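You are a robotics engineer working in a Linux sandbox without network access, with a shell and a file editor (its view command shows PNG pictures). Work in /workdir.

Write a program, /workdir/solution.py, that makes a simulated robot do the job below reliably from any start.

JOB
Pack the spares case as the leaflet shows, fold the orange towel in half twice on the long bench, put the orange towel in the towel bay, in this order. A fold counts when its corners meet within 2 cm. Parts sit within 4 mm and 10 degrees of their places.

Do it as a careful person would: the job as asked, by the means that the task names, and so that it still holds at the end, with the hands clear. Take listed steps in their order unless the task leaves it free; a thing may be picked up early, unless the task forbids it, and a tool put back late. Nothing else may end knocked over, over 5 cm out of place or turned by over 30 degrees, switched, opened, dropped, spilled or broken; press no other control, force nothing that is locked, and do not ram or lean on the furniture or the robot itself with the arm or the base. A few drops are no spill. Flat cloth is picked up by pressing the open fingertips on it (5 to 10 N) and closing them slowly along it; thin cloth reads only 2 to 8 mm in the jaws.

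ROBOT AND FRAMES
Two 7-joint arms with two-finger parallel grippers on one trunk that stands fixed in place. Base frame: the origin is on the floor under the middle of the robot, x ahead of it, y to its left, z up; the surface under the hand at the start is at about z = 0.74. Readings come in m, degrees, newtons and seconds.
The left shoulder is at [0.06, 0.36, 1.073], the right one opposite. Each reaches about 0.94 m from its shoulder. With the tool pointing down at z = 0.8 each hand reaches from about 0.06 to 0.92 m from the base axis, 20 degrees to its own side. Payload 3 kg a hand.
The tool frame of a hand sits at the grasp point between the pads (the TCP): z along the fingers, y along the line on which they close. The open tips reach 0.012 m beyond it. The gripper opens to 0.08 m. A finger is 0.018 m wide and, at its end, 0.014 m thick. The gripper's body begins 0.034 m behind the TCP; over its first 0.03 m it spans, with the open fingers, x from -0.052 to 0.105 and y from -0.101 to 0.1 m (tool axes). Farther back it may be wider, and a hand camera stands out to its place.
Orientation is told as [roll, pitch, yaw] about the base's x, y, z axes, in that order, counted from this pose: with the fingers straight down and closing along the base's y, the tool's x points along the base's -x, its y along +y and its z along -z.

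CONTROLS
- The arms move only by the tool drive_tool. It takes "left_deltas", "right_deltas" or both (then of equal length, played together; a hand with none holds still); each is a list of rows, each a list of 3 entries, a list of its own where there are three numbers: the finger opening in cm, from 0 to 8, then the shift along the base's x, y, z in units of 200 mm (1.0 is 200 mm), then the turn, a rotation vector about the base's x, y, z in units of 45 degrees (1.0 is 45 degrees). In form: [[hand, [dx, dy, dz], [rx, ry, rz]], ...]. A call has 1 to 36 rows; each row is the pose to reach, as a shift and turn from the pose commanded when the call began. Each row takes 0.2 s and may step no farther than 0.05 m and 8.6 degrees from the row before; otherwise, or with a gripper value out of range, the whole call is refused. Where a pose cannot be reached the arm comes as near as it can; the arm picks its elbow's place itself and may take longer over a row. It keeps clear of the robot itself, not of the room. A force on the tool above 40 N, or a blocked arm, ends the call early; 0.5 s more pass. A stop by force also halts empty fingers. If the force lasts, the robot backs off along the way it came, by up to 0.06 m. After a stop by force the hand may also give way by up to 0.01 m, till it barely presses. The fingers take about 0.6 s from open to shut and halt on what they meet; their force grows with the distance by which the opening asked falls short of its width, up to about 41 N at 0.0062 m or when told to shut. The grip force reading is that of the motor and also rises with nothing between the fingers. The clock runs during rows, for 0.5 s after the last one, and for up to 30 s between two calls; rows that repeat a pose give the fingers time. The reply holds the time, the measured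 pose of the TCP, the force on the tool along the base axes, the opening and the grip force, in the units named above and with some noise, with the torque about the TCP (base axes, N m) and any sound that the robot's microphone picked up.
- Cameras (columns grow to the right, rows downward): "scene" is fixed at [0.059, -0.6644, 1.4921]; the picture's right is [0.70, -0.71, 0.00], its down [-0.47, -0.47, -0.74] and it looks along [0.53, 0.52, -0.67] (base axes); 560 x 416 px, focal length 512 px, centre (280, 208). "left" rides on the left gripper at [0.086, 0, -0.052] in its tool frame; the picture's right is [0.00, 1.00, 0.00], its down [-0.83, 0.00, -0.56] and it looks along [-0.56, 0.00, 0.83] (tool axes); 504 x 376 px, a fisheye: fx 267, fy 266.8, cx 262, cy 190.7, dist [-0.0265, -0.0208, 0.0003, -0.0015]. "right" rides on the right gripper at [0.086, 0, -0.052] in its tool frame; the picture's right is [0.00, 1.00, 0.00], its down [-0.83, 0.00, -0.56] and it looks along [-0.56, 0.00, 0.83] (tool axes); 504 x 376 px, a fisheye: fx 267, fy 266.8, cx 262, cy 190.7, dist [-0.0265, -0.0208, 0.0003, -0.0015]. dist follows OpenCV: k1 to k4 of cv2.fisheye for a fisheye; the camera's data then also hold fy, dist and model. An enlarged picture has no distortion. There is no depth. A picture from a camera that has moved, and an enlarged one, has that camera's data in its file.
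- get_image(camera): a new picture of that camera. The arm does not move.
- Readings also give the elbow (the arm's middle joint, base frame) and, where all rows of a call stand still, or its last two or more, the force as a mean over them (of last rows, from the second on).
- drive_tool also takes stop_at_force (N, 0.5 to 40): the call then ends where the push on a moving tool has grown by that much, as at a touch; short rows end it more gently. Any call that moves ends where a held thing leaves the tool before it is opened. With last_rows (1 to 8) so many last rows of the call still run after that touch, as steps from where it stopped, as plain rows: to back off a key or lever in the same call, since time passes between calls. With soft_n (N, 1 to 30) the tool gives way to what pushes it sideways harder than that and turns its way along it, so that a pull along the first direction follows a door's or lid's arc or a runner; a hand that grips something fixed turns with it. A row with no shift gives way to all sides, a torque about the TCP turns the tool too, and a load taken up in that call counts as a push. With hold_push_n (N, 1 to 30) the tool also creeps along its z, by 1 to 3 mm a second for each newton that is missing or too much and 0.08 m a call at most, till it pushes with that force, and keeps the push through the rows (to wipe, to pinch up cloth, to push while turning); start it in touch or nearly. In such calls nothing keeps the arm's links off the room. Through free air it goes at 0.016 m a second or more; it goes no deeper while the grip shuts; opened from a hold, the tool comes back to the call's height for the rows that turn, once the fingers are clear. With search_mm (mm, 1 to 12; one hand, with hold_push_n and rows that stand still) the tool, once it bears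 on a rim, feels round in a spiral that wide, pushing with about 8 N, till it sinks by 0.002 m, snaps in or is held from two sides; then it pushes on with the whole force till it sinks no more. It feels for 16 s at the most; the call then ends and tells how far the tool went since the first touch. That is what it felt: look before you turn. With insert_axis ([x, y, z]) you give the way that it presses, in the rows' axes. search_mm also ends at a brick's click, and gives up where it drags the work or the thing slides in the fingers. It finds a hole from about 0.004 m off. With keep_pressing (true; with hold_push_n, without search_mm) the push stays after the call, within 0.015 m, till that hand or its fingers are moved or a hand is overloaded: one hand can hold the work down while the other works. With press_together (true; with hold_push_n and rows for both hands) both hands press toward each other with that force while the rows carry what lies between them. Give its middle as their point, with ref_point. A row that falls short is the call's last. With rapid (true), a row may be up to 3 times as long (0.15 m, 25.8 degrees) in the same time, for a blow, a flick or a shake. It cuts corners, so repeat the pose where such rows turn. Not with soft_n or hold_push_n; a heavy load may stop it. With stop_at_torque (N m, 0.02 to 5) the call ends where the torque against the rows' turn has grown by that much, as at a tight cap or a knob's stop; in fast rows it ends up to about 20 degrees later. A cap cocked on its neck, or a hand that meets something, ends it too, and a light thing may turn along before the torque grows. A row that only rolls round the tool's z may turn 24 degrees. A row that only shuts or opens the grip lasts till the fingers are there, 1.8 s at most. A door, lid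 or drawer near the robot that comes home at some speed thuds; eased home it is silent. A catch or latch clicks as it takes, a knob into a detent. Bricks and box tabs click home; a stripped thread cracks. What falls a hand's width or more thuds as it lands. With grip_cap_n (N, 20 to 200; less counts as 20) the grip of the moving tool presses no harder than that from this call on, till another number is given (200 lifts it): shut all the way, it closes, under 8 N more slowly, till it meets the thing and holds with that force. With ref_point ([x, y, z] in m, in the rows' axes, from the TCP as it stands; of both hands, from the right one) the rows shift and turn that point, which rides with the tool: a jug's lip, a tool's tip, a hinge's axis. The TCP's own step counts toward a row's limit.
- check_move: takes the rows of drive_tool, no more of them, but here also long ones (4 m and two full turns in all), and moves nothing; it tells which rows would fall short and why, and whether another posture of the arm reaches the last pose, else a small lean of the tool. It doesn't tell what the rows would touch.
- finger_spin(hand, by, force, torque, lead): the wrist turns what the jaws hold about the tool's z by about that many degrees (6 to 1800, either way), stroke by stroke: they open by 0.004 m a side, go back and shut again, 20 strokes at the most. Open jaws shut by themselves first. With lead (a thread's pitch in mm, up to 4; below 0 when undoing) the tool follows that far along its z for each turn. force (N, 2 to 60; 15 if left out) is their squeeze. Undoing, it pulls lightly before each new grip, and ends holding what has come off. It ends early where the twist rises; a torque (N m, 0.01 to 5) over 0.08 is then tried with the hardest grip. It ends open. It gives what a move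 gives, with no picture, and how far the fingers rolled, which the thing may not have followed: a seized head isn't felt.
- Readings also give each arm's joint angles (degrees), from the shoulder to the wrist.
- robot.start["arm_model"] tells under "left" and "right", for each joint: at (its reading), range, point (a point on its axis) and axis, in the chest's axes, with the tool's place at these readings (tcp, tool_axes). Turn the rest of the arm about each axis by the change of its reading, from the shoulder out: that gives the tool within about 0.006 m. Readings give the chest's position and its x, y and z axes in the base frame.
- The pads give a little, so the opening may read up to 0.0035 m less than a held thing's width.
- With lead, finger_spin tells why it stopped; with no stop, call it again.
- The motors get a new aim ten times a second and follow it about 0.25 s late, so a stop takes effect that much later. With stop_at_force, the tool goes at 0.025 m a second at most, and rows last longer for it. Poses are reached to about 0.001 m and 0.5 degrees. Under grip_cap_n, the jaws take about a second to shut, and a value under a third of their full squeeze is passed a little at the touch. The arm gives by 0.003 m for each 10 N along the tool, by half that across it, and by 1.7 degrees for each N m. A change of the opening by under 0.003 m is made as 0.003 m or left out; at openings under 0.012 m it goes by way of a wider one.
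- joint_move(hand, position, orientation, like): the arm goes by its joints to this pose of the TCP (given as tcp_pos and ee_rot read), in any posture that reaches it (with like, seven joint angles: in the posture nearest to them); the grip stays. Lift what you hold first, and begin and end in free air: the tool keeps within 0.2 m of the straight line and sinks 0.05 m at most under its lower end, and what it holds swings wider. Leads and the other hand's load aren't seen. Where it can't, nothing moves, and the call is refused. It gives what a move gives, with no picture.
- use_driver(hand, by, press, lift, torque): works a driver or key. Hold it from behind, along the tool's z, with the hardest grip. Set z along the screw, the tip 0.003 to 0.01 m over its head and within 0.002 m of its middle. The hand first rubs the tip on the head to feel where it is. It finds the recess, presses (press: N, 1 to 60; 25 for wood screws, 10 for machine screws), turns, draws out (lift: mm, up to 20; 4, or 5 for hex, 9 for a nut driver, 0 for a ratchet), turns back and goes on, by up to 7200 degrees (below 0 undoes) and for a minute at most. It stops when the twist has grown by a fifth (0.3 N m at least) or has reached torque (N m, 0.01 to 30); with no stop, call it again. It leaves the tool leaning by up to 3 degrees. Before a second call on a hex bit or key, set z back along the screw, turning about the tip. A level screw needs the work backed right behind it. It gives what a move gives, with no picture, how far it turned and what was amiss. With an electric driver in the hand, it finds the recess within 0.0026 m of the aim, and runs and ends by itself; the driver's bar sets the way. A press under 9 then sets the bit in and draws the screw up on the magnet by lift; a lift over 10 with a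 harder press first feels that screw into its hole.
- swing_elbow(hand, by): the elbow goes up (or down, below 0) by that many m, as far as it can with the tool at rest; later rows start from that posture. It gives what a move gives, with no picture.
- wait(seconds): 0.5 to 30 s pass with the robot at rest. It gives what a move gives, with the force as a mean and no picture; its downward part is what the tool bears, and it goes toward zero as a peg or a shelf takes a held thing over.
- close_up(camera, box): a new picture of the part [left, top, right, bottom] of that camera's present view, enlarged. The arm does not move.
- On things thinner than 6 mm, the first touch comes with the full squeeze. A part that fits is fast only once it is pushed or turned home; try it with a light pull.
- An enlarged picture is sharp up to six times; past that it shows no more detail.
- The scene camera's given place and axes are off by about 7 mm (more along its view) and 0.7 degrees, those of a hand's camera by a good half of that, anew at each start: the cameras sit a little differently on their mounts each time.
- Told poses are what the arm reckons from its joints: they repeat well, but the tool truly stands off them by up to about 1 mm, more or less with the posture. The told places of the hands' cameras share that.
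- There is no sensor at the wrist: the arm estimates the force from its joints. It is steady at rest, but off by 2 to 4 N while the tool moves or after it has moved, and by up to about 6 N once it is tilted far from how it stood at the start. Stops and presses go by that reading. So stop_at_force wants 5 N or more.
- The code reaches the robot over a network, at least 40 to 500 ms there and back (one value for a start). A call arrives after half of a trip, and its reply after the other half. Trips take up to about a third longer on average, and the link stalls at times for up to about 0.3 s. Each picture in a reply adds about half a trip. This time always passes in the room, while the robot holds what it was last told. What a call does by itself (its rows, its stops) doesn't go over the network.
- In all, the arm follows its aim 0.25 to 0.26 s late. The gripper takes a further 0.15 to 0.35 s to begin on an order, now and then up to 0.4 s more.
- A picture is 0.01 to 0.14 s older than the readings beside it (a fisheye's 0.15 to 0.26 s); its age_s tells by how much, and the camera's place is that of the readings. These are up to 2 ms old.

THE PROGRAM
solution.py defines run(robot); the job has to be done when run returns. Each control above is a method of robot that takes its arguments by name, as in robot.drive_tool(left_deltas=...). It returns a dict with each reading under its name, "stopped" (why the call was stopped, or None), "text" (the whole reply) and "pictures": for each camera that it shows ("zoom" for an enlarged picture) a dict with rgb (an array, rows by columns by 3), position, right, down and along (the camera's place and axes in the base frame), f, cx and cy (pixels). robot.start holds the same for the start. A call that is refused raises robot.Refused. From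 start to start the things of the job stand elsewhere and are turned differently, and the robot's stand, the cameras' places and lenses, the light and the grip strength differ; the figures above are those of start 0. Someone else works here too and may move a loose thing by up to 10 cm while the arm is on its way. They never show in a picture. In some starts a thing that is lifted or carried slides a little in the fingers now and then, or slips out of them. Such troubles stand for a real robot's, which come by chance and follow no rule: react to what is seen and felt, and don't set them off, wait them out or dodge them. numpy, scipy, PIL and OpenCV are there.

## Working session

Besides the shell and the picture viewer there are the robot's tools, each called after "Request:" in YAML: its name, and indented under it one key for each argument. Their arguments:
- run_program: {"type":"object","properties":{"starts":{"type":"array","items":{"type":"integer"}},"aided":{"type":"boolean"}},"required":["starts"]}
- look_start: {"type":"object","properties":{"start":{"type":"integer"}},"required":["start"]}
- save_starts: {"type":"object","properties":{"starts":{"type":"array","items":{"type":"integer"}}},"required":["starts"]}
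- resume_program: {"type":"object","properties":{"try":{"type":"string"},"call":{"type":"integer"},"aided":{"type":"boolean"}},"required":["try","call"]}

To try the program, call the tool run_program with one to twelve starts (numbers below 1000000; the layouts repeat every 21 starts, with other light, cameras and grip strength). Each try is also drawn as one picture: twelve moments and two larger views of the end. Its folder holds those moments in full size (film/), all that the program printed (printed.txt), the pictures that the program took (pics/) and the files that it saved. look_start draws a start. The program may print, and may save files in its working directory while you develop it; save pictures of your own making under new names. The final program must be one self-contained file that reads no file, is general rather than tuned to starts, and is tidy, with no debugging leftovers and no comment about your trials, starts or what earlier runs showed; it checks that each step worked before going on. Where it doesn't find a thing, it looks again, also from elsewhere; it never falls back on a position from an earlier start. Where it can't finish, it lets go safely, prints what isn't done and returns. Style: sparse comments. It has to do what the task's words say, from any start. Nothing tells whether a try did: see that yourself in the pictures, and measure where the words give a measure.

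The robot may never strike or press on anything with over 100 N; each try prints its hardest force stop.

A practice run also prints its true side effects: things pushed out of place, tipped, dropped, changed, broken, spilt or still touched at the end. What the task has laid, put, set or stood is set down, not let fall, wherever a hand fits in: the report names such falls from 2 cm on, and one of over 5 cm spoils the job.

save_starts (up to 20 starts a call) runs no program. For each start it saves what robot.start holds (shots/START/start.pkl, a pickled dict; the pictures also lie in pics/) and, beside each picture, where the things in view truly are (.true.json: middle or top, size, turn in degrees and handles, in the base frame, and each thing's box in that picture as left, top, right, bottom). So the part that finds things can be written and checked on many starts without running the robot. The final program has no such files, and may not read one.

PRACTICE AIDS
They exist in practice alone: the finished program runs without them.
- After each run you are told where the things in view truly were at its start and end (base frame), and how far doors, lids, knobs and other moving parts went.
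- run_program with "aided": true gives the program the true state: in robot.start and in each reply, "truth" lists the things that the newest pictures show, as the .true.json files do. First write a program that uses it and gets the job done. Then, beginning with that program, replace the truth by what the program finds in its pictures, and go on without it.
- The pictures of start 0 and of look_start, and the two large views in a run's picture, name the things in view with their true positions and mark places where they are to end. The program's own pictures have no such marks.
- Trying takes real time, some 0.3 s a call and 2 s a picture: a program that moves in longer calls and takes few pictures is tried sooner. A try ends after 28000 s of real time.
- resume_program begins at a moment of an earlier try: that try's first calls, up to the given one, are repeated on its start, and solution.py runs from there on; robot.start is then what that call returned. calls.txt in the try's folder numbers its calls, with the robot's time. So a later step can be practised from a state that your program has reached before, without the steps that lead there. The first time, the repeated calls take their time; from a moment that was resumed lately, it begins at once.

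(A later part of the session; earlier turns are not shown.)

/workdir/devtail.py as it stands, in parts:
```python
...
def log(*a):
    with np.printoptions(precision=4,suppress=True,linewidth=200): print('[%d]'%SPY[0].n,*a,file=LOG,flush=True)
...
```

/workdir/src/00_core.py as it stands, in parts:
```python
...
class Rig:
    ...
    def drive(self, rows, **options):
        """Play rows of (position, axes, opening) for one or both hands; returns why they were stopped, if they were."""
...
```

```bash
cd /workdir && cat > tmp/lg.sh <<'EOF'
#!/bin/bash
for r in "$@"; do for d in /workdir/runs/$r*; do echo "== $d"; sed -E 's/np.float(64|32)//g; s/array//g; s/([0-9]\.[0-9]{4})[0-9]+/\1/g; s/ +/ /g; s/0\./\./g; s/, /,/g' $d/log.txt | cut -c1-${W:-200}; grep "out of reach" $d/drive.txt | sed -E 's/^([0-9]+).*(left|right) hand out of reach, approached as far as the arm can/\1 \2/' | cut -c1-120; done; done
EOF
chmod +x tmp/lg.sh; tmp/lg.sh 020 | grep -v "spread_by" | sed -E 's/look \[\[.*\]\] xy/look/'
```

```text
== /workdir/runs/020_start17
[10] look [.039 .0731 .1023 .1042 .1423 .2037] .28
[10] quad [.1199 .1574 .1482 .2396] .0378 .0221 [-.0074 .0241 .0421] [(.02),(.07),(.0),(.01),(.0),(.0),(.01)]
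[15] pinch {'left': [.606,-.062,.758]} True [.004]
[25] look [.0591 .1235 .1687 .174 .201 .2223] .5
[25] quad [.1405 .2897 .2104 .2138] .0413 .0382 [.0096 .0186 .0291] [(.08),(.08),(.74),(.0),(.03)]
[29] pinch {'right': [.48,-.06,.758]} True [.0044]
[38] look [.124 .1327 .1683 .1923 .2027 .2874] .48
[38] quad [.1545 .2774 .1362 .3224] .0637 .0368 [.0046 .0211 .0316] [(.02),(.02),(.53),(.04),(.1),(.0)]
[43] pinch {'left': [.545,-.037,.758]} True [.0032]
[53] look [.0398 .041 .079 .1641 .1722 .1818] .41
[53] quad [.1775 .1854 .2326 .1503] .031 .0313 [.0079 .0229 .0409] [(.81),(.81),(.07)]
[59] pinch {'left': [.542,-.06,.758],'right': [.481,-.218,.758]} True [.0042,.005]
[64] lay (([ .66,-.13,.74]),(102.0),1,.2350,.245,.022) True
[71] look [.2626 .2672 .2707 .2779 .3787 .3839] .98
[71] quad [.2798 .2815 .2761 .2786] .0063 .0772 [.0035 .0065 .029 ] [(.76),(.66),(.7),(.95)]
[77] pinch {'left': [.449,-.045,.758],'right': [.503,-.28,.758]} True [.0072,.004]
[82] lay (([ .54,-.16,.74]),(102.0),-1,(.2462),.245,.022) True
[89] look [.2617 .2682 .2712 .2762 .3775 .3842] .98
[89] quad [.2747 .2773 .2806 .2834] .0093 .0773 [.0043 .0058 .0088] [(.75),(.9),(.78),(.96)]
[95] pinch {'left': [.589,-.019,.758],'right': [.637,-.262,.758]} True [.0052,.0042]
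[99] lay (([ .645,-.115,.74 ]),np.int64(135),1,(.2463),.135,.035) True
[99] fold True
[106] look [.0032 .0112 .2716 .273 .2779 .2794] .52
[106] quad [.1503 .2887 .1417 .2905] .0067 .0422 [.011 .0155 .0305] [(.15),(.53),(.03),(.03)]
[106] fold False
[112] look [.0032 .0112 .2716 .273 .2779 .2794] .52
[112] quad [.1511 .2899 .1417 .2933] .0066 .0425 [.0097 .0112 .0217] [(.42),(.04),(.06),(.16)]
[118] look [.0032 .0112 .2716 .273 .2779 .2794] .52
[118] quad [.1487 .2866 .1408 .2911] .0063 .0416 [.011 .0125 .023 ] [(.24),(.04),(.04),(.21)]
[124] pinch {'left': [.511,-.082,.758],'right': [.69,-.255,.758]} True [.004,.0042]
[128] lay (([ .555,-.145,.74 ]),(102.0),-1,(.2488),.245,.022) True
[134] Traceback (most recent call last):
 File "solution.py",line 1155,in run
 q=tw.spread()
 File "solution.py",line 1082,in spread
 cloth = self.look()
 File "<string>",line 12,in g
 File "solution.py",line 895,in look
 rig.go({"right": [rig.over("right"),(eye - R @ LENS,R)]},grip=.08,rest=2)
 ~~~~~~^^^^^^^^^^^^^^^^^^^^^^^^^^^^^^^^^^^^^^^^^^^^^^^^^^^^^^^^^^^^^^^^^^^^^^^^
 File "solution.py",line 335,in go
 raise Trouble(f"a move was cut short ({stopped})")
<run_path>.Trouble: a move was cut short (out of reach)

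[134] 441.7139
134 right: row 4 (row 4: the arm is stretched; short by 0.01 m and 1.0 degrees)']
== /workdir/runs/020_start7
[9] Traceback (most recent call last):
 File "solution.py",line 1155,in run
 q=tw.spread()
 File "solution.py",line 1082,in spread
 cloth = self.look()
 File "<string>",line 12,in g
 File "solution.py",line 895,in look
 rig.go({"right": [rig.over("right"),(eye - R @ LENS,R)]},grip=.08,rest=2)
 ~~~~~~^^^^^^^^^^^^^^^^^^^^^^^^^^^^^^^^^^^^^^^^^^^^^^^^^^^^^^^^^^^^^^^^^^^^^^^^
 File "solution.py",line 335,in go
 raise Trouble(f"a move was cut short ({stopped})")
<run_path>.Trouble: a move was cut short (out of reach)

[9] 8.4966
9 right: row 4 (row 4: the arm is stretched; short by 0.022 m and 2.0 degrees)']
== /workdir/runs/020_start9
[9] Traceback (most recent call last):
 File "solution.py",line 1155,in run
 q=tw.spread()
 File "solution.py",line 1082,in spread
 cloth = self.look()
 File "<string>",line 12,in g
 File "solution.py",line 895,in look
 rig.go({"right": [rig.over("right"),(eye - R @ LENS,R)]},grip=.08,rest=2)
 ~~~~~~^^^^^^^^^^^^^^^^^^^^^^^^^^^^^^^^^^^^^^^^^^^^^^^^^^^^^^^^^^^^^^^^^^^^^^^^
 File "solution.py",line 335,in go
 raise Trouble(f"a move was cut short ({stopped})")
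<run_path>.Trouble: a move was cut short (out of reach)

[9] 1.0164
9 right: row 4 (row 4: the arm is stretched; short by 0.006 m and 1.0 degrees)']
```

```bash
cd /workdir; ls; wc -l src/*; cat src/00_core.py
```

```text
__pycache__
build.py
devlib.py
devtail.py
dv.py
exp_cloth.py
exp_collect.py
exp_t1.py
exp_t2.py
exp_t3.py
exp_t4.py
exp_t5.py
exp_t6.py
exp_t7.py
mont.py
pics
runs
shots
sol.py
solution.py
src
start0
tmp
  381 src/00_core.py
   87 src/10_edges.py
   44 src/15_calibrate.py
  181 src/20_shapes.py
   52 src/30_site.py
  118 src/60_cloth.py
  239 src/70_towel.py
 1102 total
"""Pack the spares case, fold the orange towel twice and lay it in the towel bay."""
import itertools

import cv2
import numpy as np
from scipy import ndimage
from scipy.optimize import least_squares, minimize
from scipy.spatial.transform import Rotation

BENCH = 0.74
UP = np.array([0.0, 0.0, 1.0])
DOWNWARD = np.diag([-1.0, 1.0, -1.0])
SIDE = {"left": 1, "right": -1}
OTHER = {"left": "right", "right": "left"}
SHOULDER = {hand: np.array([0.06, 0.36 * side, 1.073]) for hand, side in SIDE.items()}
LENS = np.array([0.086, 0.0, -0.052])
TIP = 0.012
SAFE = 0.9


class Trouble(Exception):
    """A step did not come off."""


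# ---------------------------------------------------------------- geometry

def unit(v):
    v = np.asarray(v, float)
    return v / (np.linalg.norm(v, axis=-1, keepdims=True) + 1e-12)


def norm(v):
    return np.linalg.norm(v, axis=-1)


def wrap(degrees):
    return (degrees + 180.0) % 360.0 - 180.0


def turn(vector):
    return Rotation.from_rotvec(vector).as_matrix()


def spin(degrees):
    c, s = np.cos(np.radians(degrees)), np.sin(np.radians(degrees))
    return np.array([[c, -s, 0], [s, c, 0], [0, 0, 1.0]])


def lean(degrees):
    c, s = np.cos(np.radians(degrees)), np.sin(np.radians(degrees))
    return np.array([[c, 0, s], [0, 1.0, 0], [-s, 0, c]])


def tool(yaw, pitch=0.0):
    """Tool axes; a positive pitch raises the camera's side."""
    return spin(yaw) @ lean(pitch) @ DOWNWARD


def heading(v):
    return np.degrees(np.arctan2(v[1], v[0]))


def bearing(degrees):
    return spin(degrees)[:, 0]


def at(xy, z):
    return np.array([xy[0], xy[1], z], float)


def angle(a, b):
    return np.degrees(np.arccos(np.clip(np.sum(unit(a) * unit(b), -1), -1, 1)))


def swing(a, b):
    """The rotation vector of the shortest turn from direction a to b."""
    axis = np.cross(a, b)
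    if norm(axis) < 1e-9:
        axis = np.cross(a, [0.6, 0.8, 0.0])
    return unit(axis) * np.radians(angle(a, b))


def turn_between(Ra, Rb):
    return Rotation.from_matrix(Rb @ Ra.T).as_rotvec()


def yaw_and_tilt(R):
    tilt = swing(-UP, R[:, 2])
    return heading(-(turn(-tilt) @ R)[:, 0]), tilt


# ---------------------------------------------------------------- pictures

class View:
    """A picture with the place of its camera."""

    def __init__(self, data, mount=np.zeros(6)):
        self.data = data
        self.rgb = np.ascontiguousarray(data["rgb"])
        self.shape = self.rgb.shape[:2]
        self.focal = np.array([data["f"], data.get("fy", data["f"])], float)
        self.centre = np.array([data["cx"], data["cy"]], float) - 0.5
        self.dist = data["dist"] if data.get("model") == "fisheye" else None
        u, _, vt = np.linalg.svd(np.array([data["right"], data["down"], data["along"]], float).T)
        self.told = np.array(data["position"], float), u @ vt
        self.hidden = np.zeros(self.shape, bool)
        self.maps = {}
        self.remount(mount)

    def remount(self, mount):
        position, axes = self.told
        self.eye = position + axes @ mount[:3]
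        self.axes = axes @ turn(mount[3:])

    def project(self, points):
        c = (np.asarray(points) - self.eye) @ self.axes
        if self.dist is None:
            return self.centre + self.focal * c[..., :2] / np.maximum(c[..., 2:], 1e-3)
        r = np.hypot(c[..., 0], c[..., 1]) + 1e-12
        t = np.minimum(np.arctan2(r, c[..., 2]), 1.4)
        bent = t * (1 + sum(k * t ** (2 * i + 2) for i, k in enumerate(self.dist)))
        return self.centre + self.focal * c[..., :2] * (bent / r)[..., None]

    def inside(self, pixels, border=0):
        return ((pixels >= border) & (pixels <= np.array(self.shape[::-1]) - 1 - border)).all(-1)

    def sample(self, image, pixels):
        flat = np.float32(pixels).reshape(-1, pixels.shape[-2], 2)
        got = cv2.remap(image, flat, None, cv2.INTER_LINEAR)
        return got.reshape(pixels.shape[:-1] + image.shape[2:])

    def colour(self):
        if "colour" not in self.maps:
            self.maps["colour"] = cv2.GaussianBlur(np.float32(self.rgb), (0, 0), 0.8) / 255
        return self.maps["colour"]

    def tone(self):
        """Log ratios of red and of blue to green, and log brightness."""
        if "tone" not in self.maps:
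            r, g, b = cv2.split(np.log(self.colour() + 0.02))
            self.maps["tone"] = cv2.merge([r - g, b - g, (r + g + b) / 3])
        return self.maps["tone"]

    def cover(self, *hulls):
        """The pixels within the convex hulls of sets of points."""
        mask = np.zeros(self.shape, np.uint8)
        for points in hulls:
            if ((points - self.eye) @ self.axes[:, 2]).min() > 0.005:
                cv2.fillConvexPoly(mask, cv2.convexHull(np.int32(self.project(points).clip(-9e3, 9e3))), 1)
        return mask > 0

    def sees(self, pixels, border=2):
        return self.inside(pixels, border) & (self.sample(self.hidden.view(np.uint8), pixels) == 0)


# ---------------------------------------------------------------- the arms

def box_corners(low, high):
    return np.array(list(itertools.product(*zip(low, high))))


def hand_boxes(opening):
    """The gripper as boxes (low corner, high corner) in the tool frame; the four of the fingers come first."""
    g = opening / 2
    return np.array([
        [[-0.009, g, -0.012], [0.009, g + 0.0155, TIP]],
        [[-0.009, -g - 0.0155, -0.012], [0.009, -g, TIP]],
        [[-0.011, g + 0.004, -0.036], [0.011, g + 0.027, -0.010]],
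        [[-0.011, -g - 0.027, -0.036], [0.011, -g - 0.004, -0.010]],
        [[-0.021, -0.103, -0.070], [0.021, 0.103, -0.034]],
        [[-0.032, -0.105, -0.130], [0.032, 0.105, -0.065]],
        [[-0.052, -0.018, -0.086], [-0.020, 0.018, -0.044]],
        [[0.076, -0.016, -0.087], [0.101, 0.016, -0.054]],
        [[0.076, -0.016, -0.087], [0.113, 0.016, -0.068]],
        [[0.020, -0.008, -0.102], [0.085, 0.008, -0.070]],
        [[-0.050, -0.050, -0.290], [0.050, 0.050, -0.110]],
        [[-0.066, -0.090, -0.160], [0.066, 0.090, -0.115]],
    ])


def hand_gaps(p, R, opening, points):
    """For stacks of poses: how far each box of the hand is from the nearest of some points."""
    points = points[norm(points - p.mean(0)) < 0.32 + norm(p - p.mean(0)).max()]
    boxes = hand_boxes(opening)
    if not len(points):
        return np.ones((len(p), len(boxes)))
    local = np.float32((points - p[:, None]) @ R)
    gaps = []
    for low, high in np.float32(boxes):
        x, y, z = (np.maximum(low[k] - local[..., k], local[..., k] - high[k]) for k in range(3))
        outside = np.sqrt(np.maximum(x, 0) ** 2 + np.maximum(y, 0) ** 2 + np.maximum(z, 0) ** 2)
        gaps.append((outside + np.minimum(np.maximum(np.maximum(x, y), z), 0)).min(1))
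    return np.array(gaps).T


def hide_hand(view):
    p, R = view.tool
    g = view.opening / 2
    pad = box_corners([-0.0095, g - 0.0007, -0.007], [0.0095, g + 0.0157, TIP])
    link = np.r_[box_corners([-0.01, g + 0.007, -0.007], [0.01, g + 0.017, -0.005]),
                 box_corners([-0.012, g + 0.017, -0.026], [0.012, g + 0.028, -0.021])]
    root = box_corners([-0.012, g + 0.011, -0.04], [0.012, g + 0.028, -0.021])
    body = [box_corners([-0.025, y, -0.06], [0.024, y + 0.03, -0.033]) for y in np.arange(-0.105, 0.1, 0.03)]
    pieces = [piece * [1, side, 1] for piece in (pad, link, root) for side in (1, -1)] + body
    view.hidden = view.cover(*[piece @ R.T + p for piece in pieces])


def posture(hand, p, R):
    """Wrist, elbow and joints 5 to 7 of an arm with its elbow up, for stacks of tool poses."""
    shoulder = SHOULDER[hand]
    upper, fore = 0.3266, 0.3928
    z = R[..., 2]
    flange = p - 0.207 * z
    out = unit((flange - shoulder) * [1, 1, 0])
    offset = unit(np.cross(z, np.cross(out, UP)))
    for _ in range(8):
        wrist = flange - 0.088 * offset
        span = norm(wrist - shoulder)
        line = unit(wrist - shoulder)
        across = unit(np.cross(UP, line))
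        over = np.cross(line, across)
        s = np.clip(span, 0.1, upper + fore - 1e-3)
        a = np.arccos((upper ** 2 + s ** 2 - fore ** 2) / (2 * upper * s))[..., None]
        b = np.arccos((fore ** 2 + s ** 2 - upper ** 2) / (2 * fore * s))[..., None] + 0.2116
        forearm = np.cos(b) * line - np.sin(b) * over
        offset = unit(offset + unit(forearm - np.sum(forearm * z, -1, keepdims=True) * z))
    elbow = shoulder + upper * (np.cos(a) * line + np.sin(a) * over)
    hinge = np.cross(offset, z)
    q7 = np.degrees(np.arctan2(np.sum(offset * R[..., 1], -1), -np.sum(offset * R[..., 0], -1)))
    return wrist, elbow, span, angle(hinge, across), angle(forearm, z), wrap(SIDE[hand] * -q7 + 45) - 45


def strain(hand, p, R):
    """How awkward tool poses are for an arm: 0 is easy, 1 and more is out of reach."""
    _, _, span, q5, q6, q7 = posture(hand, p, R)
    return np.max([(span - 0.62) / 0.09, (0.36 - span) / 0.09, (q5 - 45) / 55, (40 - q6) / 25, (q6 - 115) / 40,
                   (np.abs(q7 + 45) - 115) / 42, 0 * span], axis=0)


def arms_apart(left, right):
    """The room between the forearms and wrists of the two arms at their tool poses."""
    t = np.linspace(0, 1, 7)[:, None]
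    links = []
    for hand, (p, R) in zip(SIDE, (left, right)):
        wrist, elbow = posture(hand, p, R)[:2]
        links.append(np.r_[elbow + t * (wrist - elbow), p - (0.14 + 0.12 * t) * R[:, 2]])
    return norm(links[0][:, None] - links[1]).min() - 0.11


def eased(hand, p, R, limit=0.7):
    """The tool's axes, leaning away from the shoulder as far as the reach calls for."""
    axis = np.cross(unit((p - SHOULDER[hand]) * [1, 1, 0]), UP)
    options = turn(np.radians(np.arange(0, 46, 3))[:, None] * axis) @ R
    load = strain(hand, np.tile(p, (len(options), 1)), options)
    return options[np.argmin(np.maximum(load, limit))]


def route(hand, start, end, t):
    """Poses at the fractions t of the way between two, turning so that the wrist stays within its range."""
    (yaw0, tilt0), (yaw1, tilt1) = yaw_and_tilt(start[1]), yaw_and_tilt(end[1])
    middle0, middle1 = (heading(p - SHOULDER[hand]) - 45 * SIDE[hand] for p in (start[0], end[0]))
    sweep = wrap(yaw1 - middle1) - wrap(yaw0 - middle0) + wrap(middle1 - middle0)
    if abs(sweep) > 335:
        sweep = wrap(sweep)
    t = np.asarray(t)[:, None]
    R = turn(tilt0 + t * (tilt1 - tilt0)) @ turn(np.radians(yaw0 + t * sweep) * UP) @ DOWNWARD
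    return start[0] + t * (end[0] - start[0]), R


def rows_needed(hand, start, end):
    _, R = route(hand, start, end, np.linspace(0, 1, 13))
    turning = np.degrees(norm(Rotation.from_matrix(R[1:] @ R[:-1].transpose(0, 2, 1)).as_rotvec())).max() * 12
    return max(norm(end[0] - start[0]) / 0.048, turning / 8.2)


class Rig:
    """The robot's controls in terms of poses in the base frame."""

    def __init__(self, robot):
        self.robot = robot
        self.now = robot.start
        self.asked = {hand: 0.08 for hand in SIDE}
        self.mount = {hand: np.zeros(6) for hand in SIDE}
        self.lens = {}
        for hand in SIDE:
            data = robot.start["pictures"][hand]
            p, R = self.pose(hand)
            local = {key: R.T @ data[key] for key in ("right", "down", "along")}
            self.lens[hand] = View({**data, **local, "position": R.T @ (data["position"] - p)})

    def pose(self, hand):
        R = Rotation.from_euler("xyz", self.now[hand + "_ee_rot"], degrees=True).as_matrix() @ DOWNWARD
        return np.array(self.now[hand + "_tcp_pos"], float), R

    def opening(self, hand):
        return self.now[hand + "_opening"]

    def wait(self, seconds):
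        self.now = self.robot.wait(seconds=seconds)

    def drive(self, rows, **options):
        """Play rows of (position, axes, opening) for one or both hands; returns why they were stopped, if they were."""
        count = len(next(iter(rows.values())))
        for first in range(0, count, 36):
            deltas = {}
            for hand, poses in rows.items():
                p0, R0 = poses[first - 1][:2] if first else self.pose(hand)
                deltas[hand + "_deltas"] = [
                    [float(np.clip(g * 100, 0, 8)), ((p - p0) / 0.2).tolist(),
                     (np.degrees(turn_between(R0, R)) / 45).tolist()] for p, R, g in poses[first:first + 36]]
                self.asked[hand] = poses[first:first + 36][-1][2]
            self.now = self.robot.drive_tool(**deltas, **options)
            if self.now["stopped"] or "out of reach" in self.now["text"]:
                return self.now["stopped"] or "out of reach"
        return None

    def move_both(self, stops, grip=None, pace=1.0, rest=0, **options):
        """Move hands through as many stops each, in step."""
        rows = {hand: [] for hand in stops}
        paths = [[self.pose(hand), *stops[hand]] for hand in stops]
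        for legs in zip(*[list(zip(path, path[1:])) for path in paths]):
            count = int(max(rows_needed(hand, *leg) for hand, leg in zip(stops, legs)) / pace) + 1
            for hand, leg in zip(stops, legs):
                g = self.asked[hand] if grip is None else grip
                rows[hand] += [(p, R, g) for p, R in zip(*route(hand, *leg, np.arange(1, count + 1) / count))]
        return self.drive({hand: poses + poses[-1:] * rest for hand, poses in rows.items()}, **options)

    def move(self, hand, *stops, **options):
        return self.move_both({hand: stops}, **options)

    def go(self, stops, **options):
        """Like move_both, for free air: a move that is cut short is an error."""
        stopped = self.move_both(stops, **options)
        if stopped:
            raise Trouble(f"a move was cut short ({stopped})")

    def over(self, hand, height=SAFE):
        p, R = self.pose(hand)
        return at(p, max(p[2], height)), R

    def park(self, *hands):
        """Take empty hands up and out to their sides, with the elbows up."""
        homes = {hand: (np.array([0.47, 0.5 * SIDE[hand], 1.03]), tool(-25 * SIDE[hand])) for hand in hands}
        away = [hand for hand in hands if self.miss(hand, *homes[hand]) > 0.02]
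        if away and self.move_both({hand: [self.over(hand), homes[hand]] for hand in away}):
            for hand in away:
                self.move(hand, self.over(hand))
                self.move(hand, homes[hand])
        for hand in away:
            like = self.robot.start[hand + "_joint angles"]
            bent = np.abs(np.subtract(self.now[hand + "_joint angles"], like))[[0, 2, 4]].max() > 65
            if bent or self.miss(hand, *homes[hand]) > 0.02:
                try:
                    self.now = self.robot.joint_move(hand=hand, position=homes[hand][0].tolist(),
                                                     orientation=[0, 0, -25 * SIDE[hand]], like=list(like))
                except self.robot.Refused as refusal:
                    raise Trouble(f"the {hand} arm cannot be parked ({refusal})")

    def set_grip(self, hands, openings, **options):
        return self.drive({hand: [(*self.pose(hand), g) for g in openings] for hand in hands}, **options)

    def miss(self, hand, p, R):
        """How far the hand is from a pose, in m, with a degree counted as a millimetre."""
        p0, R0 = self.pose(hand)
        return max(norm(p - p0), np.degrees(norm(turn_between(R0, R))) / 1000)

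    def look(self, hand, centre=None, radius=None):
        """A picture from a hand's camera: the whole of it, or enlarged about a point."""
        p, R = self.pose(hand)
        if centre is None:
            data = self.robot.get_image(camera=hand)["pictures"][hand]
        else:
            lens = self.lens[hand]
            local = R.T @ (centre - p)
            half = int(np.clip(lens.focal[0] * np.arctan(radius / norm(local - lens.eye)), 42, 150))
            u, v = np.clip(lens.project(local), half, np.array(lens.shape[::-1]) - half).astype(int).tolist()
            data = self.robot.close_up(camera=hand, box=[u - half, v - half, u + half, v + half])["pictures"]["zoom"]
        view = View(data, self.mount[hand])
        view.hand, view.tool, view.opening = hand, (p, R), self.opening(hand)
        hide_hand(view)
        return view
```

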